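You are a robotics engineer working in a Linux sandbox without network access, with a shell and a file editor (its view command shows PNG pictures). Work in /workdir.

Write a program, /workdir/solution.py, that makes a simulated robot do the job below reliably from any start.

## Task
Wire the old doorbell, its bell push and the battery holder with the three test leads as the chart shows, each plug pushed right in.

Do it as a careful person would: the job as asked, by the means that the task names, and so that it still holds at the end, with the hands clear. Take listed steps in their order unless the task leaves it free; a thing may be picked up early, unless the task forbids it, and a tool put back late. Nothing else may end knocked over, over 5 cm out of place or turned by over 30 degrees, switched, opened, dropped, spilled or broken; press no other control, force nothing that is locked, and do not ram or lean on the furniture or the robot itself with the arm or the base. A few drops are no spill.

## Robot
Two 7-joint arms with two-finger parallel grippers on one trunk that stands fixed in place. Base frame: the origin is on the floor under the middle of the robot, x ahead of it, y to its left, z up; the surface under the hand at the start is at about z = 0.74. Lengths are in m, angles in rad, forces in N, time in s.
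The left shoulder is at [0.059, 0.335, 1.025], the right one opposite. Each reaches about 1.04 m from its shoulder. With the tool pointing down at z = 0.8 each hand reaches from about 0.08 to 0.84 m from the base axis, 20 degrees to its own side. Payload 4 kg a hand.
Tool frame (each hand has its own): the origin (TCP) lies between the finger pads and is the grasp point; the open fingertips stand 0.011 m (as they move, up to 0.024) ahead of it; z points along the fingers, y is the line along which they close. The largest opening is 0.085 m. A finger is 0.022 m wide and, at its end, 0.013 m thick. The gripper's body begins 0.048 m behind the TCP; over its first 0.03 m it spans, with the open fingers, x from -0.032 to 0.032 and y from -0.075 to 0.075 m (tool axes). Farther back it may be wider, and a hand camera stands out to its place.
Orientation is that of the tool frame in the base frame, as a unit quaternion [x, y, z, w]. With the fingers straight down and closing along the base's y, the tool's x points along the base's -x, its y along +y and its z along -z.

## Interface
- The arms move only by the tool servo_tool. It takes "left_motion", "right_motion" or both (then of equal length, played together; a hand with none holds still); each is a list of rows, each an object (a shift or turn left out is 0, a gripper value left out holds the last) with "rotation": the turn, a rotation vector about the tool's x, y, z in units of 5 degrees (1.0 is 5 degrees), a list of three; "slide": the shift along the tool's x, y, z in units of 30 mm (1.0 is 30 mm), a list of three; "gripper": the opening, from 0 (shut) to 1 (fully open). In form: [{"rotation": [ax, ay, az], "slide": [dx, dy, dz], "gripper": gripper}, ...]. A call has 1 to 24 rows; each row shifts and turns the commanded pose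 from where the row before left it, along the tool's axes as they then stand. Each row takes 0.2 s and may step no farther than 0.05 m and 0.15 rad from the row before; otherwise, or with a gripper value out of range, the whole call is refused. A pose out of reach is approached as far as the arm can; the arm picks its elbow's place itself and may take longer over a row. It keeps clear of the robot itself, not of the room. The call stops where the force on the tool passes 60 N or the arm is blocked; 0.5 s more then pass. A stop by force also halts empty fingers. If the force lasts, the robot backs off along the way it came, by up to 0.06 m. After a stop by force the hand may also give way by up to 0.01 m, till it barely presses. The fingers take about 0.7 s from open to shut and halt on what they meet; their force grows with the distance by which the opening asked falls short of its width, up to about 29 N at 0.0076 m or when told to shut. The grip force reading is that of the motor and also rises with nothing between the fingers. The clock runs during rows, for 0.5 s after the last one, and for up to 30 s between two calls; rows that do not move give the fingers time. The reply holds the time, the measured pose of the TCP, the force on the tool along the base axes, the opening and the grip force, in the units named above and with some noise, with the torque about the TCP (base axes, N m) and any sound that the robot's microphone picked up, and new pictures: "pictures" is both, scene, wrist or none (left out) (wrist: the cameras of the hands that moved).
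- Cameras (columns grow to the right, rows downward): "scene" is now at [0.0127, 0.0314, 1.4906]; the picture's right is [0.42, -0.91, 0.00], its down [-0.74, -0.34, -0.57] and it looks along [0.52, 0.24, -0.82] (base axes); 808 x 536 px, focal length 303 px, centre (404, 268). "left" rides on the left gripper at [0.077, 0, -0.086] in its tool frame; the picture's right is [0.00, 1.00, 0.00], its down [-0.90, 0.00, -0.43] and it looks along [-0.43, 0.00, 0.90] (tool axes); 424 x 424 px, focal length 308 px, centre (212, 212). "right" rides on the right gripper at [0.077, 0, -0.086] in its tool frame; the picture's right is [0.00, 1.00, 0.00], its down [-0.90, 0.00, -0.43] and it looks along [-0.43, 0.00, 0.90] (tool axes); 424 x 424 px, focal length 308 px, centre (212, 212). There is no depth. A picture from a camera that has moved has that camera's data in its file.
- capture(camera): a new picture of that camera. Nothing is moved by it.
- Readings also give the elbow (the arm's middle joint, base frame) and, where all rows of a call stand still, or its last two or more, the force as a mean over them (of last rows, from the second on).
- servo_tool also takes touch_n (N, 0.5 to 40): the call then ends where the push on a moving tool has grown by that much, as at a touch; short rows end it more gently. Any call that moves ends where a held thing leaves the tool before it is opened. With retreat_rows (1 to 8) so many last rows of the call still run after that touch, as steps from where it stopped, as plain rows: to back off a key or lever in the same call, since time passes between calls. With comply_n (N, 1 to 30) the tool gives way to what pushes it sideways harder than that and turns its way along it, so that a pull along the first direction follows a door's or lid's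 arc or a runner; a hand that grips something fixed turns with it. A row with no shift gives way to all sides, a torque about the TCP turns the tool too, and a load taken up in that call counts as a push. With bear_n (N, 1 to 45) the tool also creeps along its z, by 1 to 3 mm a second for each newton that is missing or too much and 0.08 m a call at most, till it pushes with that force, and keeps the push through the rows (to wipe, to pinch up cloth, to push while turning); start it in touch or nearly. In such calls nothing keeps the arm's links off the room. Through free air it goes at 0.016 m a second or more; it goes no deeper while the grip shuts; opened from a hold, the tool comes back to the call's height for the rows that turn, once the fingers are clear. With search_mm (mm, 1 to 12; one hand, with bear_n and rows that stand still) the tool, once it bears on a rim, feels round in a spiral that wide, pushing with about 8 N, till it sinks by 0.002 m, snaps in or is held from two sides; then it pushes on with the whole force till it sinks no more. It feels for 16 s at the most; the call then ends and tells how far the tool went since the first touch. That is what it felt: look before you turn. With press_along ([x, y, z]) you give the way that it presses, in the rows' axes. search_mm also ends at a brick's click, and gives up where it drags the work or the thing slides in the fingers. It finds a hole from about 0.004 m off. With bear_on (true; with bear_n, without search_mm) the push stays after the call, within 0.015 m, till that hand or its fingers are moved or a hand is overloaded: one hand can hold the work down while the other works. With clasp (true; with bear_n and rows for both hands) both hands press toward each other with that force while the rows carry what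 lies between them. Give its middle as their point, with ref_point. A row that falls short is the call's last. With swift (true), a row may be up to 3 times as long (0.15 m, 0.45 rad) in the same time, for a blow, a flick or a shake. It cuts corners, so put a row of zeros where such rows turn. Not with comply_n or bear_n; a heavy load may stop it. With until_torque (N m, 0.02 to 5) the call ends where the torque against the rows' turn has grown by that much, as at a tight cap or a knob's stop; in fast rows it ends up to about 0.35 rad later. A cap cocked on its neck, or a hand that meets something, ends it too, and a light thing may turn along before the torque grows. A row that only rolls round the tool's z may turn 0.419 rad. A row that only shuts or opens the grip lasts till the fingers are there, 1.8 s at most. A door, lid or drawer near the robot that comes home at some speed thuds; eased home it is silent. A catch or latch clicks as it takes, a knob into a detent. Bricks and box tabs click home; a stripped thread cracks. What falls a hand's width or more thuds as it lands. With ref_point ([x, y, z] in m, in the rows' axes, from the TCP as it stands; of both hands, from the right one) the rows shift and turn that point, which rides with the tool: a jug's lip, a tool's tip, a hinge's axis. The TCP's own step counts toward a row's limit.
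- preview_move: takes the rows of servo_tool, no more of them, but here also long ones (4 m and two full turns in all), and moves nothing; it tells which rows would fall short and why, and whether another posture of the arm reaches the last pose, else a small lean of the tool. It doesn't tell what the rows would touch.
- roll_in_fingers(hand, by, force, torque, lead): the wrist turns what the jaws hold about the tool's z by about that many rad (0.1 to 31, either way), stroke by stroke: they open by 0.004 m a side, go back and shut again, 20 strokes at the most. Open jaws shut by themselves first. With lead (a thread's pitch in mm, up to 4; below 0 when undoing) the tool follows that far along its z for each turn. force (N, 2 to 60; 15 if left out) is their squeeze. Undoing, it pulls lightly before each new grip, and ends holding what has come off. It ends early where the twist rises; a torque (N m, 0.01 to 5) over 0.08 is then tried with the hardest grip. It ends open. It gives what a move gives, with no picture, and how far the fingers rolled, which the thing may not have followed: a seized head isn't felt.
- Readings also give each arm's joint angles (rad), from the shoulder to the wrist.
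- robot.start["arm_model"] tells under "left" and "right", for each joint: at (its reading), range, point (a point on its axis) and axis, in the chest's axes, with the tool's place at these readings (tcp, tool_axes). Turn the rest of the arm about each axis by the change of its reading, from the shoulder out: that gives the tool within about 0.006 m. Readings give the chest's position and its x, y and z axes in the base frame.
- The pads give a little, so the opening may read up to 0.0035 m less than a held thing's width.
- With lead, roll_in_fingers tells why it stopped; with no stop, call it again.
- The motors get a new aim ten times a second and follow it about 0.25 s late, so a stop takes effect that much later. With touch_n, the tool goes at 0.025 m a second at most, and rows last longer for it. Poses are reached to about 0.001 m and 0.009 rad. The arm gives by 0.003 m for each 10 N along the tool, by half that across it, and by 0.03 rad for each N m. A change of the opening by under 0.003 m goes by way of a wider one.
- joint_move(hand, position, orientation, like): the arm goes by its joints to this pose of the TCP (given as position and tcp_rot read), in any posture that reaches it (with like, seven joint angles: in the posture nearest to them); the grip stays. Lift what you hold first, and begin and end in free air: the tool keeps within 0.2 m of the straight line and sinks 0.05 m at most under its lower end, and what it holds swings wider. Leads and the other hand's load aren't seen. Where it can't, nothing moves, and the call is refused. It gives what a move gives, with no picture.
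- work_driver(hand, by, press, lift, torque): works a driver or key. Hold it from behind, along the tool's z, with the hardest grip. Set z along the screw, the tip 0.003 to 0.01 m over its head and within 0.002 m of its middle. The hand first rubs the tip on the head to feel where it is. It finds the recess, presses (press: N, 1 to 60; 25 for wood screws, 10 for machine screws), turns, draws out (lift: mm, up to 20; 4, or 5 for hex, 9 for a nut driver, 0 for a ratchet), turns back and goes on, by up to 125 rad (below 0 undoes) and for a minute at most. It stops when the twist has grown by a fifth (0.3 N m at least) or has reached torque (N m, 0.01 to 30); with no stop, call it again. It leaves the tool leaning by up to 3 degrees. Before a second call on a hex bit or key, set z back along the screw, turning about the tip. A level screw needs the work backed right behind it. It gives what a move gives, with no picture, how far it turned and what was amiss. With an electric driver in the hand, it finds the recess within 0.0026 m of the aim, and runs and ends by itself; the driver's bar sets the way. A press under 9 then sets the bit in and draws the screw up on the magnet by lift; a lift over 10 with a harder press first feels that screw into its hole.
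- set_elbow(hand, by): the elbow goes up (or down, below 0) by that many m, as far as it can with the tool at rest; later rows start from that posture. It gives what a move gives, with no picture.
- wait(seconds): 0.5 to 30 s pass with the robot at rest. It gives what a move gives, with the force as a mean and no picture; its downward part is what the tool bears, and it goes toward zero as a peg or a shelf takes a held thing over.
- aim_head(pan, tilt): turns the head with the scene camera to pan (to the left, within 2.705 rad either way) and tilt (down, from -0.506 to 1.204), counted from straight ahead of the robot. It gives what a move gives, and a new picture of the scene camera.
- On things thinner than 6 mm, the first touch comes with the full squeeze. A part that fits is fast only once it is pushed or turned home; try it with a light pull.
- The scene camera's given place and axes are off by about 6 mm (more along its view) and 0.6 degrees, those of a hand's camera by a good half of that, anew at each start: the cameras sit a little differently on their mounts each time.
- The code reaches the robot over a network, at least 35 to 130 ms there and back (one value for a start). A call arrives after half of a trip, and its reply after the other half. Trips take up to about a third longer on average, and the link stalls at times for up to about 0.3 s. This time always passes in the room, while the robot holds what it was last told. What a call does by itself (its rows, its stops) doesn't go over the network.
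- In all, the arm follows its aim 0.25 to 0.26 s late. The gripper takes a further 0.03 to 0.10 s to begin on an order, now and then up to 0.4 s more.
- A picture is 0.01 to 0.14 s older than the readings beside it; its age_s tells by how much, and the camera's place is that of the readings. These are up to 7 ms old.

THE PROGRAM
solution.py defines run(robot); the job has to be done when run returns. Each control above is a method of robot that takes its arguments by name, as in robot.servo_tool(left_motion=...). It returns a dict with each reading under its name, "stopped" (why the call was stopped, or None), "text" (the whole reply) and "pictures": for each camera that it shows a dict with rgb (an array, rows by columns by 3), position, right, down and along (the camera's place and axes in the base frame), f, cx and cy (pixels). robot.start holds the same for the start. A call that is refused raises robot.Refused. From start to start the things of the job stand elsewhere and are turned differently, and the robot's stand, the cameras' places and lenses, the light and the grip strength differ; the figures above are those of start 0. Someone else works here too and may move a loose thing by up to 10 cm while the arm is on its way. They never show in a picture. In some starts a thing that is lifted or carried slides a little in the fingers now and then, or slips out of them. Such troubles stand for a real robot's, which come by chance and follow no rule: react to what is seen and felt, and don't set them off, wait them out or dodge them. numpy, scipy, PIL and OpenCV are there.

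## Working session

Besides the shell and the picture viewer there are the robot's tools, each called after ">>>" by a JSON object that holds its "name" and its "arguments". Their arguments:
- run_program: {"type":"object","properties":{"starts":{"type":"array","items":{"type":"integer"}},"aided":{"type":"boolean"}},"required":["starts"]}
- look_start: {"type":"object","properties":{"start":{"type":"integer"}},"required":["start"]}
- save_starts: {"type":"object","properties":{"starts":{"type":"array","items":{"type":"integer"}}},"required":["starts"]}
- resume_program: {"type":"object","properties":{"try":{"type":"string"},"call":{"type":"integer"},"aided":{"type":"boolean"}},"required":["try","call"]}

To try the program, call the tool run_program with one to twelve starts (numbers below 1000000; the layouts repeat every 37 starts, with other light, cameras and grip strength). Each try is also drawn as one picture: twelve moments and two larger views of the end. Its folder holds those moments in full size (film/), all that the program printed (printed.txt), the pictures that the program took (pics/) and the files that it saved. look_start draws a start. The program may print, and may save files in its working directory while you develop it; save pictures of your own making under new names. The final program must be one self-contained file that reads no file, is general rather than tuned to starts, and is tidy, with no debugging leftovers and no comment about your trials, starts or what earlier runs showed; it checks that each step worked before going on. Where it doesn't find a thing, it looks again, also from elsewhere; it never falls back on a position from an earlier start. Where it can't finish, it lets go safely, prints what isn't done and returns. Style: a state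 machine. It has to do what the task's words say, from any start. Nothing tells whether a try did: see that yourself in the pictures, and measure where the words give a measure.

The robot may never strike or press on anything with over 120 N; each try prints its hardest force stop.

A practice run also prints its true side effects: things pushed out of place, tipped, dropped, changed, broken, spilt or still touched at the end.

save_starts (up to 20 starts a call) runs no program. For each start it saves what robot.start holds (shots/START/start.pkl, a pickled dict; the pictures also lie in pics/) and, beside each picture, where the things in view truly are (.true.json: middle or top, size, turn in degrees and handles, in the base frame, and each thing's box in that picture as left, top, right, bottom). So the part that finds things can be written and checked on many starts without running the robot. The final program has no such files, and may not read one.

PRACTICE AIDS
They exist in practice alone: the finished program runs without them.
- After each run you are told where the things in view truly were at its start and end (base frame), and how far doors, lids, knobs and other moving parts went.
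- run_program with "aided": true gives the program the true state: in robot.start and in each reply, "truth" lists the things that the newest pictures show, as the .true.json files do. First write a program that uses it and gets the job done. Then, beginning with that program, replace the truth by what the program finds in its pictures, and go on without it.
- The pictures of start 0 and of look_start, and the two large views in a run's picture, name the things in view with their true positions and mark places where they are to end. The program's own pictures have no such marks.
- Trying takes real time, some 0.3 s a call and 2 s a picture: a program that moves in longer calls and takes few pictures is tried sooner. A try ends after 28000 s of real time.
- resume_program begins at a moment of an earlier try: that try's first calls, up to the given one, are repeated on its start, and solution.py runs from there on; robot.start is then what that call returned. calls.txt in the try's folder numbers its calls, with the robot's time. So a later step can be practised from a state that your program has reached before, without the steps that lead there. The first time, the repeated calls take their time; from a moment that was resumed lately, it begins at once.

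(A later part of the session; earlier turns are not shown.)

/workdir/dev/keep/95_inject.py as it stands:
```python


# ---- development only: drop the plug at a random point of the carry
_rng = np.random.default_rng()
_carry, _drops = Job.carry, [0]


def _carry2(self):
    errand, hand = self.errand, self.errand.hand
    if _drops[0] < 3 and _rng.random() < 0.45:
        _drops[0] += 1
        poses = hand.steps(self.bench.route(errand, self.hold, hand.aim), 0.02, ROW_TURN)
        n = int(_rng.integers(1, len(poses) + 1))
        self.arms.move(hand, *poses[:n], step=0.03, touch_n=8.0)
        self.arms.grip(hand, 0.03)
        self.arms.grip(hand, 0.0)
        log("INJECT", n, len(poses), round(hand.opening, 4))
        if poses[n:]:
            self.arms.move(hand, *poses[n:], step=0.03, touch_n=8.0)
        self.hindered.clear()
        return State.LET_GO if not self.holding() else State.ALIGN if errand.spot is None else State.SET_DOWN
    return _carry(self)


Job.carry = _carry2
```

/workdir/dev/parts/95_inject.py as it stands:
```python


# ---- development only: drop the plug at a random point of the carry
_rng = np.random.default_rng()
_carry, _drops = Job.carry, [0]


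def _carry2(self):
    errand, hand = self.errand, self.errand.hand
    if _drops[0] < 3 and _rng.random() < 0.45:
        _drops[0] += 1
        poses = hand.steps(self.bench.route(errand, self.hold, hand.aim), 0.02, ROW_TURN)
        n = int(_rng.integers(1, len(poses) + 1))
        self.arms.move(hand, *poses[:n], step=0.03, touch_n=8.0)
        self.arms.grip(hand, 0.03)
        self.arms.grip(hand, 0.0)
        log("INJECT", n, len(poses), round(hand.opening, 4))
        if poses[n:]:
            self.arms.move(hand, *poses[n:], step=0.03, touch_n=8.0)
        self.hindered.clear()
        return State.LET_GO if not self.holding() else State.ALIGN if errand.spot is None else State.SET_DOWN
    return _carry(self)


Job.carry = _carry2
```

>>> {"name": "run_program", "arguments": {"starts": [11152,11204,11230,11265,11312,11351,11366,11427]}}

```text
start 11152: the program ran to its end; ended at 386 s after 214 calls; force stops 0; side effects: none; picture: runs/035_start11152/film.png
truly, at the start (base frame, m): red test lead middle [0.56, -0.125, 0.743]; red test plug middle [0.633, -0.042, 0.747], turned -74.0 degrees; red test plug middle [0.666, -0.158, 0.747], turned -74.0 degrees; blue test lead middle [0.518, 0.123, 0.744]; blue test plug middle [0.626, 0.152, 0.747], turned -106.0 degrees; blue test plug middle [0.587, 0.039, 0.747], turned -107.0 degrees; yellow test lead middle [0.503, 0.025, 0.743]; yellow test plug middle [0.686, 0.235, 0.747], turned -101.0 degrees; yellow test plug middle [0.59, -0.241, 0.747], turned -102.0 degrees
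truly, at the end (base frame, m): red test lead middle [0.621, 0.115, 0.764]; red test plug middle [0.713, 0.183, 0.776], turned -90.0 degrees; red test plug middle [0.713, 0.047, 0.776], turned -90.0 degrees; blue test lead middle [0.624, -0.075, 0.758]; blue test plug middle [0.712, -0.007, 0.776], turned -90.0 degrees; blue test plug middle [0.712, -0.143, 0.776], turned -90.0 degrees; yellow test lead middle [0.588, 0.032, 0.752]; yellow test plug middle [0.713, 0.237, 0.776], turned -90.0 degrees; yellow test plug middle [0.712, -0.197, 0.776], turned -90.0 degrees
All six plugs are right in.

start 11204: the program ran to its end; ended at 626 s after 351 calls; force stops 0; side effects: none; picture: runs/035_start11204/film.png
truly, at the start (base frame, m): red test lead middle [0.421, -0.108, 0.743]; red test plug middle [0.494, -0.024, 0.747], turned -74.0 degrees; red test plug middle [0.527, -0.14, 0.747], turned -74.0 degrees; blue test lead middle [0.392, 0.05, 0.743]; blue test plug middle [0.463, 0.134, 0.747], turned -73.0 degrees; blue test plug middle [0.498, 0.019, 0.747], turned -73.0 degrees; yellow test lead middle [0.47, -0.107, 0.747]; yellow test plug middle [0.544, 0.132, 0.747], turned -87.0 degrees; yellow test plug middle [0.574, -0.352, 0.747], turned -86.0 degrees; wiring chart middle [0.865, 0.142, 0.873], turned -97.0 degrees
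truly, at the end (base frame, m): red test lead middle [0.521, 0.115, 0.765]; red test plug middle [0.613, 0.183, 0.776], turned -90.0 degrees; red test plug middle [0.612, 0.047, 0.776], turned -90.0 degrees; blue test lead middle [0.522, -0.073, 0.762]; blue test plug middle [0.612, -0.007, 0.776], turned -90.0 degrees; blue test plug middle [0.612, -0.143, 0.776], turned -90.0 degrees; yellow test lead middle [0.494, 0.008, 0.751]; yellow test plug middle [0.613, 0.237, 0.776], turned -90.0 degrees; yellow test plug middle [0.612, -0.197, 0.776], turned -90.0 degrees
The yellow plug for bell D sits askew in the fingers and is set down to be gripped anew.
The yellow plug for bell push A sits askew in the fingers and is set down to be gripped anew.
The red plug for battery + sits askew in the fingers and is set down to be gripped anew.
All six plugs are right in.

start 11230: the program ran to its end; ended at 554 s after 348 calls; force stops 0; side effects: none; picture: runs/035_start11230/film.png
truly, at the start (base frame, m): red test lead middle [0.497, -0.141, 0.743]; red test plug middle [0.601, -0.107, 0.747], turned -105.0 degrees; red test plug middle [0.574, -0.221, 0.747], turned -104.0 degrees; blue test lead middle [0.584, -0.032, 0.743]; blue test plug middle [0.653, 0.058, 0.747], turned -71.0 degrees; blue test plug middle [0.693, -0.055, 0.747], turned -71.0 degrees; yellow test lead middle [0.498, -0.231, 0.742]; yellow test plug middle [0.578, 0.036, 0.747], turned -74.0 degrees; yellow test plug middle [0.684, -0.438, 0.747], turned -77.0 degrees
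truly, at the end (base frame, m): red test lead middle [0.621, 0.015, 0.765]; red test plug middle [0.712, 0.083, 0.776], turned -90.0 degrees; red test plug middle [0.712, -0.053, 0.776], turned -90.0 degrees; blue test lead middle [0.619, -0.177, 0.764]; blue test plug middle [0.712, -0.107, 0.776], turned -90.0 degrees; blue test plug middle [0.712, -0.243, 0.776], turned -90.0 degrees; yellow test lead middle [0.559, -0.088, 0.751]; yellow test plug middle [0.713, 0.137, 0.776], turned -90.0 degrees; yellow test plug middle [0.712, -0.297, 0.776], turned -90.0 degrees
All six plugs are right in.

start 11265: the program ran to its end; ended at 474 s after 262 calls; force stops 0; side effects: none; picture: runs/035_start11265/film.png
truly, at the start (base frame, m): red test lead middle [0.489, -0.053, 0.745]; red test plug middle [0.599, -0.062, 0.747], turned -127.0 degrees; red test plug middle [0.527, -0.158, 0.747], turned -127.0 degrees; blue test lead middle [0.492, 0.025, 0.743]; blue test plug middle [0.532, 0.128, 0.747], turned -54.0 degrees; blue test plug middle [0.602, 0.03, 0.747], turned -54.0 degrees; yellow test lead middle [0.448, 0.037, 0.742]; yellow test plug middle [0.597, 0.27, 0.747], turned -94.0 degrees; yellow test plug middle [0.566, -0.214, 0.747], turned -94.0 degrees
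truly, at the end (base frame, m): red test lead middle [0.571, 0.065, 0.765]; red test plug middle [0.663, 0.133, 0.776], turned -90.0 degrees; red test plug middle [0.662, -0.003, 0.776], turned -90.0 degrees; blue test lead middle [0.573, -0.126, 0.761]; blue test plug middle [0.662, -0.057, 0.776], turned -90.0 degrees; blue test plug middle [0.662, -0.193, 0.776], turned -90.0 degrees; yellow test lead middle [0.538, -0.009, 0.753]; yellow test plug middle [0.663, 0.187, 0.776], turned -90.0 degrees; yellow test plug middle [0.662, -0.247, 0.776], turned -90.0 degrees
The yellow plug for bell push A sits askew in the fingers and is set down to be gripped anew.
All six plugs are right in.

start 11312: the program ran to its end; ended at 515 s after 277 calls; force stops 0; side effects: none; picture: runs/035_start11312/film.png
truly, at the start (base frame, m): red test lead middle [0.429, 0.008, 0.744]; red test plug middle [0.538, -0.005, 0.747], turned -131.0 degrees; red test plug middle [0.463, -0.099, 0.747], turned -130.0 degrees; blue test lead middle [0.465, 0.058, 0.743]; blue test plug middle [0.508, 0.159, 0.747], turned -56.0 degrees; blue test plug middle [0.575, 0.059, 0.747], turned -56.0 degrees; yellow test lead middle [0.381, -0.14, 0.743]; yellow test plug middle [0.501, 0.111, 0.747], turned -87.0 degrees; yellow test plug middle [0.528, -0.375, 0.747], turned -87.0 degrees; wiring chart middle [0.817, -0.052, 0.873], turned -101.0 degrees
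truly, at the end (base frame, m): red test lead middle [0.471, 0.065, 0.764]; red test plug middle [0.563, 0.133, 0.776], turned -90.0 degrees; red test plug middle [0.562, -0.003, 0.776], turned -90.0 degrees; blue test lead middle [0.472, -0.125, 0.765]; blue test plug middle [0.562, -0.057, 0.776], turned -90.0 degrees; blue test plug middle [0.562, -0.193, 0.776], turned -90.0 degrees; yellow test lead middle [0.408, -0.038, 0.751]; yellow test plug middle [0.563, 0.187, 0.776], turned -90.0 degrees; yellow test plug middle [0.562, -0.247, 0.776], turned -90.0 degrees
All six plugs are right in.

start 11351: the program ran to its end; ended at 477 s after 269 calls; force stops 0; side effects: none; picture: runs/035_start11351/film.png
truly, at the start (base frame, m): red test lead middle [0.45, -0.013, 0.743]; red test plug middle [0.56, 0.007, 0.747], turned -112.0 degrees; red test plug middle [0.514, -0.104, 0.747], turned -112.0 degrees; blue test lead middle [0.428, 0.106, 0.744]; blue test plug middle [0.534, 0.166, 0.747], turned -89.0 degrees; blue test plug middle [0.503, 0.018, 0.752], turned -106.0 degrees; yellow test lead middle [0.423, 0.053, 0.742]; yellow test plug middle [0.574, 0.286, 0.747], turned -93.0 degrees; yellow test plug middle [0.549, -0.198, 0.747], turned -93.0 degrees; wiring chart middle [0.841, 0.109, 0.873], turned -87.0 degrees
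truly, at the end (base frame, m): red test lead middle [0.521, 0.115, 0.765]; red test plug middle [0.612, 0.183, 0.776], turned -90.0 degrees; red test plug middle [0.612, 0.047, 0.776], turned -90.0 degrees; blue test lead middle [0.522, -0.075, 0.765]; blue test plug middle [0.612, -0.007, 0.776], turned -90.0 degrees; blue test plug middle [0.612, -0.143, 0.776], turned -90.0 degrees; yellow test lead middle [0.458, 0.028, 0.751]; yellow test plug middle [0.613, 0.237, 0.776], turned -90.0 degrees; yellow test plug middle [0.612, -0.197, 0.776], turned -90.0 degrees
All six plugs are right in.

start 11366: the program ran to its end; ended at 440 s after 243 calls; force stops 0; side effects: none; picture: runs/035_start11366/film.png
truly, at the start (base frame, m): red test lead middle [0.44, 0.15, 0.743]; red test plug middle [0.542, 0.194, 0.747], turned -99.0 degrees; red test plug middle [0.523, 0.075, 0.747], turned -99.0 degrees; blue test lead middle [0.395, 0.218, 0.744]; blue test plug middle [0.502, 0.245, 0.747], turned -109.0 degrees; blue test plug middle [0.463, 0.131, 0.747], turned -109.0 degrees; yellow test lead middle [0.35, 0.065, 0.742]; yellow test plug middle [0.45, 0.323, 0.747], turned -82.0 degrees; yellow test plug middle [0.515, -0.158, 0.747], turned -82.0 degrees; wiring chart middle [0.818, 0.248, 0.873], turned -79.0 degrees
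truly, at the end (base frame, m): red test lead middle [0.471, 0.215, 0.765]; red test plug middle [0.563, 0.283, 0.776], turned -90.0 degrees; red test plug middle [0.562, 0.147, 0.776], turned -90.0 degrees; blue test lead middle [0.472, 0.025, 0.765]; blue test plug middle [0.562, 0.093, 0.776], turned -90.0 degrees; blue test plug middle [0.562, -0.043, 0.776], turned -90.0 degrees; yellow test lead middle [0.408, 0.117, 0.751]; yellow test plug middle [0.563, 0.337, 0.776], turned -90.0 degrees; yellow test plug middle [0.562, -0.097, 0.776], turned -90.0 degrees; brown reel insulator middle [0.47, -0.67, 0.754], turned -90.0 degrees
All six plugs are right in.

start 11427: the program ran to its end; ended at 517 s after 275 calls; force stops 0; side effects: none; picture: runs/035_start11427/film.png
truly, at the start (base frame, m): red test lead middle [0.504, 0.164, 0.743]; red test plug middle [0.614, 0.175, 0.747], turned -117.0 degrees; red test plug middle [0.56, 0.068, 0.747], turned -117.0 degrees; blue test lead middle [0.44, 0.226, 0.744]; blue test plug middle [0.548, 0.256, 0.747], turned -106.0 degrees; blue test plug middle [0.512, 0.148, 0.747], turned -102.0 degrees; yellow test lead middle [0.469, 0.098, 0.743]; yellow test plug middle [0.596, 0.34, 0.747], turned -89.0 degrees; yellow test plug middle [0.61, -0.144, 0.747], turned -88.0 degrees
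truly, at the end (base frame, m): red test lead middle [0.571, 0.215, 0.765]; red test plug middle [0.663, 0.283, 0.776], turned -90.0 degrees; red test plug middle [0.663, 0.147, 0.776], turned -90.0 degrees; blue test lead middle [0.572, 0.026, 0.762]; blue test plug middle [0.663, 0.093, 0.776], turned -90.0 degrees; blue test plug middle [0.662, -0.043, 0.776], turned -90.0 degrees; yellow test lead middle [0.535, 0.115, 0.752]; yellow test plug middle [0.662, 0.337, 0.776], turned -90.0 degrees; yellow test plug middle [0.662, -0.097, 0.776], turned -90.0 degrees; brown reel insulator middle [0.57, -0.67, 0.754], turned -90.0 degrees
All six plugs are right in.
```

```bash
cd /workdir; python3 dev/summ.py 35 | cut -c1-1800
```

```text
035_start11152 L cal n20 e0.58 | p12 yy-12>5R14 | p18 yy-10>0L14 | p24 by-17>4R14 PARK | p28 ry17>1L20 | p34 ry-52>2R20 touch | p40 by-32>4R14 | p46 by50>3L20 INJECT 7 13 0.0001 | p50 by40>3L20 cov elbow 0.285 INSPECT | real 595s sim 386s | All six plugs are right in.
035_start11204 cal n20 e0.63 L | p12 yy4>5R14 touch INJECT 13 14 0.0003 | p16 yy3>0L14 INJECT 5 12 0 touch | p22 TUG <y short0.8 open2.7 L | p24 yy64>5R14 cov INJECT 1 17 0.0139 SLID[-6.7 -7.4] 0.9089 0.9062 touch | p29 yy3>0L14 SLID[0.3 4.8] 1.089 0.8774 touch L | p34 yy2>0L14 touch | p40 yy31>5R14 touch | p46 by38>4L14 PARK sh2 touch | p50 ry15>1L14 sh-4 cov | p56 ry-66>2R14 sh2 lift SLID[-4.0 -5.9] 0.9156 0.9056 touch | p61 ry-25>2R14 across <r 0.5357 0.0454 0.7493 y-24 p6 m0.88> 2.081 <r 0.5356 0.0454 0.7492 y-25 p6 m0.91> 2.062 44.27 0.19 z0.7492p6 | p68 by20>4R14 | p74 by18>3L14 h6 sh2 touch elbow 0.282 LOOK | real 855s sim 626s | w in the fingers and is set down to be gripped anew.
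All six plugs are right in.
035_start11230 L cal n20 e0.15 | p12 yy13>5R14 INJECT 11 14 0.0003 | p16 yy14>0L14 h252 sh2 lift cov L | p22 TUG <y short0.8 open2.7 | p26 TUG <y short0.8 open2.8 | p28 yy48>5R14 L | p34 yy14>0L14 h205 sh2 lift cov | p38 by19>4R14 PARK INJECT 6 8 0 | p42 yy11>0L14 PARK h334 sh13 lift cov | p46 yy11>0L14 PARK h399 sh-16 lift cov INJECT 4 5 0 | p50 ry-31>1R26 lift | p56 ry-75>2R14 lift | p62 by-8>4R14 | p68 by37>3R14 | p74 yy9>0L14 elbow 0.187 TUG | real 755s sim 554s | All six plugs are right in.
035_start11265 L cal n20 e0.14 | p12 yy-4>0L14 INJECT 11 11 0 | p16 yy-4>5R14 | p22 yy-25>0L14 INJECT 1 10 0.0138 SLID[-20.0 -17.3] 1.032 0.9218 touch | p27 yy-8>0L14 | p33 by36>4L14 PARK INJECT 8 9 0 | p37 by28>4L14 PARK | p41 ry-36>1L14 | p47 ry-69>2R14 | p53 by20>4R14 h70 sh2 lift | p59 by51>3L14 elbow 0.216 LOOK | real 687s sim 474s | w in the fingers and is set down to be gripped anew.
All six plugs are right in.
035_start11312 L cal n20 e0.25 L L | p12 yy4>5R14 | p18 yy2>0L14 sh2 touch INJECT 3 10 0 | p22 yy-2>0L14 INJECT 9 10 0 | p26 yy0>0L38 h100 sh-13 lift INJECT 5 7 0 touch | p32 TUG <b short0.8 open3.0 | p34 by8>4L14 PARK touch | p38 ry-8>1R14 | p44 ry-53>2R14 | p50 by-15>4R14 cov | p56 by51>3L14 touch | p62 yy-1>0L14 elbow 0.222 CARRY | real 719s sim 515s | All six plugs are right in.
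035_start11351 cal n20 e0.14 | p12 yy-2>0L14 | p18 yy-4>5R14 INJECT 6 7 0 | p22 yy0>5R14 | p28 ry-22>1R14 PARK | p32 by-19>4R14 | p38 by60>3L20 h59 sh-13 lift | p44 ry-4>1L14 INJECT 16 21 0 | p48 ry-11>1L14 h3441 sh2 lift touch | p54 TUG <r short0.8 open3.1 | p56 ry24>1L14 | p62 ry-33>2R14 elbow 0.248 LOOK | real 660s sim 477s | All six plugs are right in.
035_start11366 L cal n20 e0.21 | p12 yy7>5R14 | p18 yy8>0L14 INJECT 3 9 0 | p22 yy2>0L14 INJECT 3 9 0 | p26 by-20>4R14 INJECT 2 16 0.0001 | p30 yy2>0L14 | p36 by-19>4R14 | p42 by69>3L14 | p48 ry-7>1L14 | p54 ry-18>2R14 elbow 0.33 WITHDRAW | real 621s sim 440s | All six plugs are right in.
035_start11427 cal n20 e0.11 L | p12 yy1>5R14 | p18 yy1>0L14 | p24 by-15>4R14 | p30 by91>3L14 h604 sh2 lift cov | p36 TUG <b short0.8 open5.2 touch | p38 by61>3L14 h557 sh2 lift | p42 by61>3L14 PARK h727 sh-7 lift | p46 by34>3L14 | p52 ry8>1L14 h147 sh2 | p58 TUG <r short0.8 open2.8 | p60 ry2>1L14 | p66 ry-24>2L14 INJECT 4 10 0 | p70 ry-32>2L14 elbow 0.337 SURVEY | real 749s sim 517s | All six plugs are right in.
```

```bash
cd /workdir && ls dev/parts dev/keep && rm -f dev/parts/95_inject.py dev/parts/95_resume.py && cd dev && cat final.py && python3 final.py && python3 lint.py; cd .. && wc solution.py && awk 'length>100' solution.py | wc -l
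```

```text
dev/keep:
95_inject.py
95_inject_push.py
final1.py
final2.py
parts_final2
v016.py
v017.py
v018.py

dev/parts:
00_head.py
10_view.py
20_sockets.py
30_plugs.py
40_arms.py
45_plan.py
50_job.py
90_debug.py
95_inject.py
import re,glob
parts=[p for p in sorted(glob.glob('/workdir/dev/parts/*.py')) if not p.split('/')[-1].startswith('9')]
src='\n'.join(open(p).read() for p in parts)
src='\n'.join(l.rstrip() for l in src.split('\n') if not re.match(r'\s*log\(',l))
src=re.sub(r'\n+(# -{20,})',r'\n\n\n\1',src)
src=re.sub(r'\n{4,}','\n\n\n',src).strip('\n')+'\n'
open('/workdir/solution.py','w').write(src)
unused: []
unused members: []
 1716  8885 79366 solution.py
0
```

```bash
cd /workdir && sed -n 1,520p solution.py
```

```text
"""Wire the doorbell test circuit: three leads, six banana plugs, six sockets.

The hand cameras find the sockets and are calibrated on them. Then one plug at
a time is found, gripped from above, measured in the fingers and pushed in until
it snaps home. `Job` at the end of the file is the state machine.
"""
from collections import Counter
from copy import copy
from dataclasses import dataclass, replace
from enum import Enum, auto
from itertools import combinations, islice, product

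import cv2
import numpy as np
from scipy import ndimage
from scipy.optimize import least_squares, minimize
from scipy.spatial.transform import Rotation

# Sizes of the things, in m.
TABLE_Z = 0.74
SOCKET_HEIGHT = 0.036
SOCKET_SPACING = 0.054
RING_RADII = (0.0025, 0.0045, 0.0075)    # hole, inner and outer edge of the brass
DEVICE_SIZE = (0.075, 0.100, 0.063)      # depth, width, height
BODY_LENGTH, BODY_WIDTH, BODY_ROUNDING = 0.030, 0.014, 0.0013
PIN_LENGTH, BOOT_LENGTH, BOOT_RADII = 0.0185, 0.010, (0.0044, 0.003)
CABLE_RADIUS = 0.0022
LEAD_REACH = {"red": 0.33, "blue": 0.33, "yellow": 0.64}    # from a socket to the other plug
FULL_OPENING = 0.085
TABLE_DEPTH = 0.29                       # from the devices' fronts to the near edge

COLOURS = ("red", "blue", "yellow")
TERMINALS = ("bell push A", "bell push B", "battery +", "battery -", "bell C", "bell D")
# The chart: the colour of the lead at each of the terminals above.
CHART = ("yellow", "red", "red", "blue", "blue", "yellow")

UP = np.array([0.0, 0.0, 1.0])


# ---------------------------------------------------------------- geometry

def heading(yaw):
    return np.array([np.cos(yaw), np.sin(yaw), 0.0])


def bearing(vector):
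    return np.arctan2(vector[1], vector[0])


def unit(vector):
    return vector / (np.linalg.norm(vector) + 1e-12)


def wrap(angle):
    return (angle + np.pi) % (2 * np.pi) - np.pi


def frame(yaw, pitch=0.0, roll=0.0):
    """Axes with x at this yaw, raised by pitch, and rolled about x."""
    return Rotation.from_euler("ZYX", [yaw, -pitch, roll]).as_matrix()


def grid(*axes):
    """All points with these coordinates, as rows."""
    return np.array(list(product(*axes)), float)


def outline_distance(pixels, corners):
    """Signed distance of pixels from the convex hull of corners; below 0 inside."""
    start = corners[cv2.convexHull(corners.astype(np.float32), returnPoints=False).ravel()]
    edge = np.roll(start, -1, axis=0) - start
    dx, dy = pixels[:, :1] - start[:, 0], pixels[:, 1:] - start[:, 1]
    along = np.clip((dx * edge[:, 0] + dy * edge[:, 1]) / ((edge ** 2).sum(1) + 1e-12), 0, 1)
    distance = np.sqrt(((dx - along * edge[:, 0]) ** 2 + (dy - along * edge[:, 1]) ** 2).min(1))
    inside = (edge[:, 0] * dy - edge[:, 1] * dx >= 0).all(1)
    return np.where(inside, -distance, distance)


@dataclass
class Box:
    """A box from corner `low` to corner `high`, in the given origin and axes."""
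    origin: np.ndarray
    axes: np.ndarray
    low: tuple
    high: tuple

    def points(self, step=1.0):
        ticks = [np.linspace(a, b, 2 + int(abs(b - a) / step)) for a, b in zip(self.low, self.high)]
        return self.origin + np.stack(np.meshgrid(*ticks), -1).reshape(-1, 3) @ self.axes.T

    def distance(self, points):
        """Signed distance of the points from the box; below 0 inside."""
        local = (points - self.origin) @ self.axes
        out = np.maximum(np.minimum(self.low, self.high) - local,
                         local - np.maximum(self.low, self.high))
        return np.linalg.norm(np.maximum(out, 0), axis=-1) + np.minimum(out.max(-1), 0)


@dataclass
class Pose:
    """A pose of the tool. At yaw 0 its camera looks ahead; tilt swings the tips forward."""
    position: np.ndarray
    yaw: float = 0.0
    tilt: float = 0.0

    @property
    def axes(self):
        return frame(self.yaw, self.tilt) * [-1, 1, -1]

    def shifted(self, by):
        return replace(self, position=self.position + by)


def tip_reach(opening):
    """How far the fingertips stand ahead of the TCP at this opening."""
    return np.sqrt(0.0575 ** 2 - (opening / 2 - 0.0055) ** 2) - 0.0335


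def finger_boxes(position, axes, opening):
    tip, half = tip_reach(opening), opening / 2
    return [Box(position, axes, (-0.011, side * half, tip - 0.0375),
                (0.011, side * (half + 0.0135), tip)) for side in (1, -1)]


def hand_boxes(pose, opening):
    """Fingers, knuckles, links, palm and camera."""
    tip, half = tip_reach(opening), opening / 2
    parts = [((-0.014, -half - 0.022, tip - 0.048), (0.014, half + 0.022, tip - 0.038)),
             ((-0.018, -half - 0.036, tip - 0.070), (0.018, half + 0.036, tip - 0.046)),
             ((-0.020, -0.068, -0.085), (0.020, 0.068, -0.050)),
             ((-0.037, -0.043, -0.140), (0.037, 0.043, -0.060)),
             ((0.060, -0.020, -0.115), (0.100, 0.020, -0.075))]
    return (finger_boxes(pose.position, pose.axes, opening)
            + [Box(pose.position, pose.axes, low, high) for low, high in parts])


# ---------------------------------------------------------------- pictures

class View:
    """A picture with its camera; `mount` corrects the camera's place and turn."""

    def __init__(self, picture, mount=np.zeros(6)):
        self.picture = picture
        self.rgb = picture["rgb"]
        self.focal = picture["f"]
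        self.centre = np.array([picture["cx"], picture["cy"]]) - 0.5
        left, _, right = np.linalg.svd(
            np.array([picture["right"], picture["down"], picture["along"]]).T)
        given = left @ right
        self.position = picture["position"] + given @ mount[:3]
        self.axes = given @ Rotation.from_rotvec(mount[3:]).as_matrix()

    def depth(self, points):
        return (points - self.position) @ self.axes[:, 2]

    def project(self, points):
        local = (points - self.position) @ self.axes
        return local[..., :2] / np.maximum(local[..., 2:], 1e-3) * self.focal + self.centre

    def on_level(self, pixels, z):
        """Where the rays through the pixels come down to the height z."""
        flat = (np.asarray(pixels) - self.centre) / self.focal
        rays = np.concatenate([flat, np.ones_like(flat[..., :1])], -1) @ self.axes.T
        return self.position + rays * (z - self.position[2]) / np.minimum(rays[..., 2:], -1e-3)

    def sample(self, image, points, outside=0.0):
        """The image's values at the points (an array of rows, or a grid of them)."""
        pixels = np.moveaxis(self.project(points)[..., ::-1], -1, 0)
        if image.ndim == 2:
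            return ndimage.map_coordinates(image, pixels, order=1, cval=outside)
        return np.stack([ndimage.map_coordinates(image[..., k], pixels, order=1, cval=outside)
                         for k in range(image.shape[2])], -1)

    def covered(self, shapes, margin=0):
        """Mask of the pixels covered by convex shapes, each given by its corners."""
        mask = np.zeros(self.rgb.shape[:2], np.uint8)
        for corners in shapes:
            if self.depth(corners).min() > 0.01:
                hull = cv2.convexHull(np.round(self.project(corners)).astype(np.int32))
                cv2.fillConvexPoly(mask, hull, 1)
        return cv2.dilate(mask, np.ones((2 * margin + 1,) * 2, np.uint8)) > 0


def ramp(value, low, high):
    return np.clip((value - low) / (high - low), 0, 1)


class ColourView(View):
    """A view split into the leads' colours, judged against the table's colour."""

    def __init__(self, picture, mount, table_colour, fingers):
        super().__init__(picture, mount)
        self.relative = (self.rgb.astype(np.float32) + 4) / (table_colour + 4).astype(np.float32)
        smooth = cv2.GaussianBlur(self.relative, (0, 0), 0.6)
        reddish = np.log(smooth[..., 0] / smooth[..., 1])
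        bluish = np.log(smooth[..., 2] / smooth[..., 1])
        lit = ramp(smooth.max(2), 0.22, 0.34)
        self.masks = {
            "red": ramp(reddish + 0.8 * np.minimum(bluish, 0.1), 0.25, 0.6) * lit,
            "blue": ramp(0.7 * bluish - 0.45 * reddish, 0.27, 0.48) * lit,
            "yellow": ramp(-bluish - 1.2 * np.maximum(reddish - 0.15, 0), 0.3, 0.68) * lit}
        self.hidden = self.covered([box.points() for box in fingers], 2) | (lit < 0.5)
        self.others = {colour: ndimage.binary_dilation(
            sum(mask for name, mask in self.masks.items() if name != colour) > 0.4)
            for colour in COLOURS}

    def trusted(self, colour):
        """Weight of each pixel as evidence for or against this colour."""
        return 1.0 - (self.others[colour] | self.hidden)

    def without(self, boxes):
        """This view with what the boxes cover taken as unseen."""
        view, cover = copy(self), self.covered([box.points() for box in boxes], 1)
        view.hidden = self.hidden | cover
        view.masks = {colour: mask * ~cover for colour, mask in self.masks.items()}
        return view


# ---------------------------------------------------------------- sockets

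RING_STEP = 0.00075


def ring_cues(view):
    """Two images in which a socket stands out: brassiness and brightness."""
    rgb = view.rgb.astype(np.float32)
    rgb *= 128 / np.median(rgb[:rgb.shape[0] // 2].reshape(-1, 3), axis=0)
    return rgb @ np.float32([-0.3, 1.3, -1]), rgb.mean(2)


def ring_scores(view, xs, ys):
    """How much each place (x, y) at socket height looks like a ring facing the robot."""
    ticks = np.arange(-14, 15) * RING_STEP
    radius = np.hypot(*np.meshgrid(ticks, ticks))
    hole, inner, outer = RING_RADII
    brass = cv2.GaussianBlur(np.float32((radius > inner) & (radius < outer)), (0, 0), 1.2)
    dark = cv2.GaussianBlur(np.float32(radius > hole), (0, 0), 1.5)[9:-9, 9:-9]
    span = np.concatenate([ys[0] + ticks[:14], ys, ys[-1] + ticks[15:]])
    y, z = np.meshgrid(span, TABLE_Z + SOCKET_HEIGHT + ticks)
    brassy, bright = ring_cues(view)
    scores = []
    for x in xs:
        face = np.stack([np.full_like(y, x), y, z], -1)
        ring = cv2.matchTemplate(view.sample(brassy, face), brass, cv2.TM_CCOEFF_NORMED)[0]
        middle = view.sample(bright, face[9:-9, 9:-9])
        centre = cv2.matchTemplate(middle, dark, cv2.TM_CCOEFF_NORMED)[0]
        scores.append(np.maximum(ring, 0) * (0.6 + 0.4 * np.clip(centre, 0, 1)))
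    return np.array(scores)


def socket_pairs(view):
    """Middles of the socket pairs in a view, each with a score."""
    xs, ys = np.arange(0.45, 0.92, 0.0015), np.arange(-0.6, 0.6, RING_STEP)
    single = ndimage.maximum_filter(ring_scores(view, xs, ys), (5, 5))
    half = round(SOCKET_SPACING / 2 / RING_STEP)
    pair = np.minimum(np.roll(single, half, 1), np.roll(single, -half, 1))
    pair = ndimage.gaussian_filter(pair, 1.0)
    peaks = np.argwhere((pair == ndimage.maximum_filter(pair, (21, 41))) & (pair > 0.48))
    return [(np.array([xs[i], ys[j], TABLE_Z + SOCKET_HEIGHT]), pair[i, j]) for i, j in peaks]


def device_row(pairs):
    """The middles of the best three evenly spaced pairs in a row, from the left; or None."""
    best, best_score = None, 0.0
    for triple in combinations(sorted(pairs, key=lambda pair: -pair[0][1]), 3):
        left, middle, right = (pair[0] for pair in triple)
        width = left - right
        score = sum(pair[1] for pair in triple)
        if (0.24 < width[1] < 0.56 and abs(width[0]) < 0.3 * width[1]
                and np.linalg.norm((left + right) / 2 - middle) < 0.035 and score > best_score):
            best, best_score = np.array([left, middle, right]), score
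    return best


def ring_pixel(view, guess, leeway):
    """The pixel of the centre of the socket ring near `guess`, or None."""
    xs = guess[0] + np.arange(-leeway, leeway, 0.001)
    ys = guess[1] + np.arange(-leeway, leeway, RING_STEP)
    scores = ring_scores(view, xs, ys)
    i, j = np.unravel_index(scores.argmax(), scores.shape)
    if scores[i, j] < 0.5:
        return None
    rough = np.array([xs[i], ys[j], TABLE_Z + SOCKET_HEIGHT])
    ticks = np.arange(-27, 28) / 3000
    disc = grid([0.0], ticks, ticks)
    disc = disc[np.linalg.norm(disc, axis=1) < ticks[-1]]
    band = (np.linalg.norm(disc, axis=1) * 3000 + 0.5).astype(int)
    image = cv2.GaussianBlur(view.rgb.astype(np.float32), (0, 0), 0.6)

    def centre(shift_mm):
        return rough + np.r_[0, shift_mm] / 1000

    def asymmetry(shift_mm):
        values = view.sample(image, centre(shift_mm) + disc)
        means = np.stack([np.bincount(band, v) for v in values.T], 1) / np.bincount(band)[:, None]
        return np.abs(values - means[band]).mean()

    shift = minimize(asymmetry, [0, 0], method="Nelder-Mead", options={
        "initial_simplex": [[0, 0], [0.6, 0], [0, 0.6]], "xatol": 0.01, "fatol": 1.0}).x
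    return view.project(centre(shift)) if np.linalg.norm(shift) < 2.5 else None


def adjust(sightings, sockets):
    """Fit the six sockets and both camera mounts to (hand, picture, socket, pixel) sightings.

    Gives the sockets, the mounts by hand and each sighting's error in pixels.
    """
    def unpack(values):
        return values[12:].reshape(6, 3), {"left": values[:6], "right": values[6:12]}

    def errors(values):
        places, mounts = unpack(values)
        return np.array([View(picture, mounts[hand]).project(places[k]) - pixel
                         for hand, picture, k, pixel in sightings])

    def residuals(values):
        places, _ = unpack(values)
        return np.concatenate([
            errors(values).ravel() / 0.15,
            values[:12] / np.tile([0.008] * 3 + [0.015] * 3, 2),
            (places[:, 2] - places[:, 2].mean()) / 0.0003,
            (places[:, 2] - TABLE_Z - SOCKET_HEIGHT) / 0.002,
            (np.linalg.norm(places[::2] - places[1::2], axis=1) - SOCKET_SPACING) / 0.0003,
            (places - sockets).ravel() / 0.05])

    values = np.concatenate([np.zeros(12), sockets.ravel()])
    for loss in ("soft_l1", "cauchy"):
        values = least_squares(residuals, values, loss=loss, f_scale=2.0, x_scale=0.001).x
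    return *unpack(values), np.linalg.norm(errors(values), axis=1)


class Board:
    """The three devices, known by their six sockets (from the left)."""

    def __init__(self, sockets):
        self.sockets = sockets
        self.table_z = sockets[:, 2].mean() - SOCKET_HEIGHT
        self.origin = np.r_[sockets[:, :2].mean(0), self.table_z]
        self.yaw = self.facing(sockets[0], sockets[-1])
        self.axes = frame(self.yaw)
        depth, width, height = DEVICE_SIZE
        self.boxes = []
        for left, right in zip(sockets[::2], sockets[1::2]):
            foot = np.r_[(left + right)[:2] / 2, self.table_z]
            axes = frame(self.facing(left, right))
            self.boxes += [
                Box(foot, axes, (0, -width / 2, 0), (depth, width / 2, height)),
                Box(foot, axes, (0.012, -0.036, 0), (depth, 0.036, 0.098)),        # button, gong
                Box(foot, axes, (0.024, -0.072, 0), (0.050, 0.072, 0.006))]        # screw tabs
        self.housings = self.boxes[::3] + self.boxes[1::3]
        chart = Box(self.origin, self.axes, (0.09, -0.5, 0), (0.4, 0.5, 0.3))
        self.boxes.append(chart)

    @staticmethod
    def facing(left, right):
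        return np.arctan2(right[0] - left[0], left[1] - right[1])

    def socket_yaw(self, k):
        return self.facing(self.sockets[k - k % 2], self.sockets[k - k % 2 + 1])

    def local(self, points):
        """Points as (beyond the devices' fronts, left of the middle, above the table)."""
        return (points - self.origin) @ self.axes

    def place(self, ahead, left, height):
        return self.origin + self.axes @ [ahead, left, height]

    def on_table(self, point):
        """The middle of a plug that lies flat on the table under this point."""
        return np.r_[point[:2], self.table_z + BODY_WIDTH / 2]


# ---------------------------------------------------------------- plugs

BODY_CORE = grid(*[(-size / 2 + BODY_ROUNDING, size / 2 - BODY_ROUNDING)
                   for size in (BODY_LENGTH, BODY_WIDTH, BODY_WIDTH)])
BOOT = np.array([(-BODY_LENGTH / 2 - back, radius * np.cos(angle), radius * np.sin(angle))
                 for back, radius in zip((0, BOOT_LENGTH), BOOT_RADII)
                 for angle in np.arange(12) * np.pi / 6])
TIP_AHEAD = BODY_LENGTH / 2 + PIN_LENGTH
BOOT_BEHIND = BODY_LENGTH / 2 + BOOT_LENGTH


@dataclass(eq=False)
class Plug:
    """A plug: the middle of its body, and its axes with x along the pin."""
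    colour: str
    centre: np.ndarray
    axes: np.ndarray
    match: float = 0.0

    @property
    def yaw(self):
        return bearing(self.axes[:, 0])

    @property
    def pitch(self):
        return np.arcsin(np.clip(self.axes[2, 0], -1, 1))

    @property
    def roll(self):
        return np.arctan2(self.axes[2, 1], self.axes[2, 2])

    @property
    def is_rolled(self):
        return abs(self.roll) > 0.14

    @property
    def breadth(self):
        """How wide and high the body stands; more than its sides if it is rolled."""
        return BODY_WIDTH * (abs(np.cos(self.roll)) + abs(np.sin(self.roll)))

    def along(self, distance):
        return self.centre + self.axes[:, 0] * distance

    def box(self, behind=BOOT_BEHIND, ahead=BODY_LENGTH / 2):
        half = BODY_WIDTH / 2
        return Box(self.centre, self.axes, (-behind, -half, -half), (ahead, half, half))

    def distance_in(self, view, pixels):
        """Signed distance of the pixels from the plug's outline in the view."""
        scale = view.focal / max(view.depth(self.centre), 0.02)
        body, boot = (outline_distance(pixels, view.project(self.centre + shape @ self.axes.T))
                      for shape in (BODY_CORE, BOOT))
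        return np.minimum(body - BODY_ROUNDING * scale, boot)


class Patch:
    """The pixels round a plug in one view, to compare outlines with."""

    def __init__(self, view, plug, radius=0.034):
        self.view = view
        self.scale = view.focal / max(view.depth(plug.centre), 0.02)
        height, width = view.rgb.shape[:2]
        stride = 1 + int(self.scale / 1800)
        ticks = np.arange(-int(radius * self.scale), int(radius * self.scale) + 1, stride)
        offsets = np.stack(np.meshgrid(ticks, ticks), -1).reshape(-1, 2)
        offsets = offsets[np.linalg.norm(offsets, axis=1) <= ticks[-1]]
        pixels = np.round(view.project(plug.along(-0.004))).astype(int) + offsets
        u, v = np.clip(pixels, 0, [width - 1, height - 1]).T
        self.pixels = pixels.astype(float)
        self.seen = view.masks[plug.colour][v, u]
        self.weight = view.trusted(plug.colour)[v, u] * (u == pixels[:, 0]) * (v == pixels[:, 1])

    def misfit(self, plug, blur=0.0):
        """Per pixel: drawn less seen colour, where colour runs `blur` pixels over the outline."""
        distance = plug.distance_in(self.view, self.pixels) - blur
        drawn = 0.5 - 0.5 * np.tanh(distance / 1.2)
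        return (drawn - self.seen) * self.weight

    def cost(self, plug):
        return np.sum(self.misfit(plug) ** 2)

    def agreement(self, plug, blur):
        """(match of the outline from 0 to 1, share of the plug that is in sight)."""
        distance = plug.distance_in(self.view, self.pixels) - blur
        inside, rim = distance < 0, (distance > 0) & (distance < 0.004 * self.scale)
        visible = (self.weight * inside).sum()
        filled = (self.seen * self.weight * inside).sum()
        spilt = (self.seen * self.weight * rim).sum()
        return filled / (visible + spilt + 1), visible / (inside.sum() + 1)


def overall_match(patches, plug, blur=0.4):
    match, visible = np.array([patch.agreement(plug, blur) for patch in patches]).T
    return float(match @ visible / (visible.sum() + 1e-6) * ramp(visible.max(), 0.2, 0.5))


def fit_plug(views, guess, build, spread, blur=0.15):
    """Fit a plug's outline to the views. build(values) makes the plug from its free values;
    these start at 0 and are expected within `spread`, as the colour's run is within `blur`."""
    patches = [Patch(view, guess) for view in views]
    spread = np.array([*spread, blur])

    def residuals(scaled):
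        *values, run = scaled * spread
        plug = build(np.array(values))
        return np.concatenate([patch.misfit(plug, run) for patch in patches] + [scaled])

    def jacobian(scaled):
        base = residuals(scaled)
        return np.stack([(residuals(scaled + step) - base) / 0.004
                         for step in 0.004 * np.eye(len(scaled))], 1)

    *values, run = spread * least_squares(residuals, np.zeros(len(spread)), jacobian,
                                          ftol=1e-4, max_nfev=25).x
    plug = build(np.array(values))
    plug.match = overall_match(patches, plug, np.clip(run, -0.5, 1.0))
    return plug


def fit_flat(views, guess):
    """Fit place and yaw of a plug, keeping its height."""
    def build(v):
        return Plug(guess.colour, guess.centre + [v[0], v[1], 0], frame(guess.yaw + v[2]))
    return fit_plug(views, guess, build, (0.01, 0.01, 0.5))


def fit_free(views, guess):
    """Fit the whole pose of a plug; that takes two views."""
    def build(v):
        return Plug(guess.colour, guess.centre + v[:3],
                    frame(guess.yaw + v[3], guess.pitch + v[4], guess.roll + v[5]))
    return fit_plug(views, guess, build, (0.01, 0.01, 0.003, 0.5, 0.06, 0.1), blur=0.5)


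def fit_aslant(views, guess):
    """Fit a plug that may be pitched and rolled far; that takes a view from its side."""
    patches = [Patch(view, guess) for view in views]
    trials = [replace(guess, axes=frame(guess.yaw, pitch, roll))
              for pitch, roll in grid(np.radians(np.arange(-40, 41, 10)), (-0.35, 0.0, 0.35))]
    return fit_free(views, min(trials, key=lambda trial: sum(p.cost(trial) for p in patches)))


def fit_along(views, home):
    """Fit how far a plug stands out of its socket; `home` is its pose when right in."""
    def build(v):
        return replace(start, centre=start.centre + start.axes @ [v[0], v[1], v[2]])
    trials = [replace(home, centre=home.along(-gap)) for gap in (0.0, 0.006, 0.012, 0.018)]
    start = max(trials, key=lambda trial: match_in(views, trial))
```

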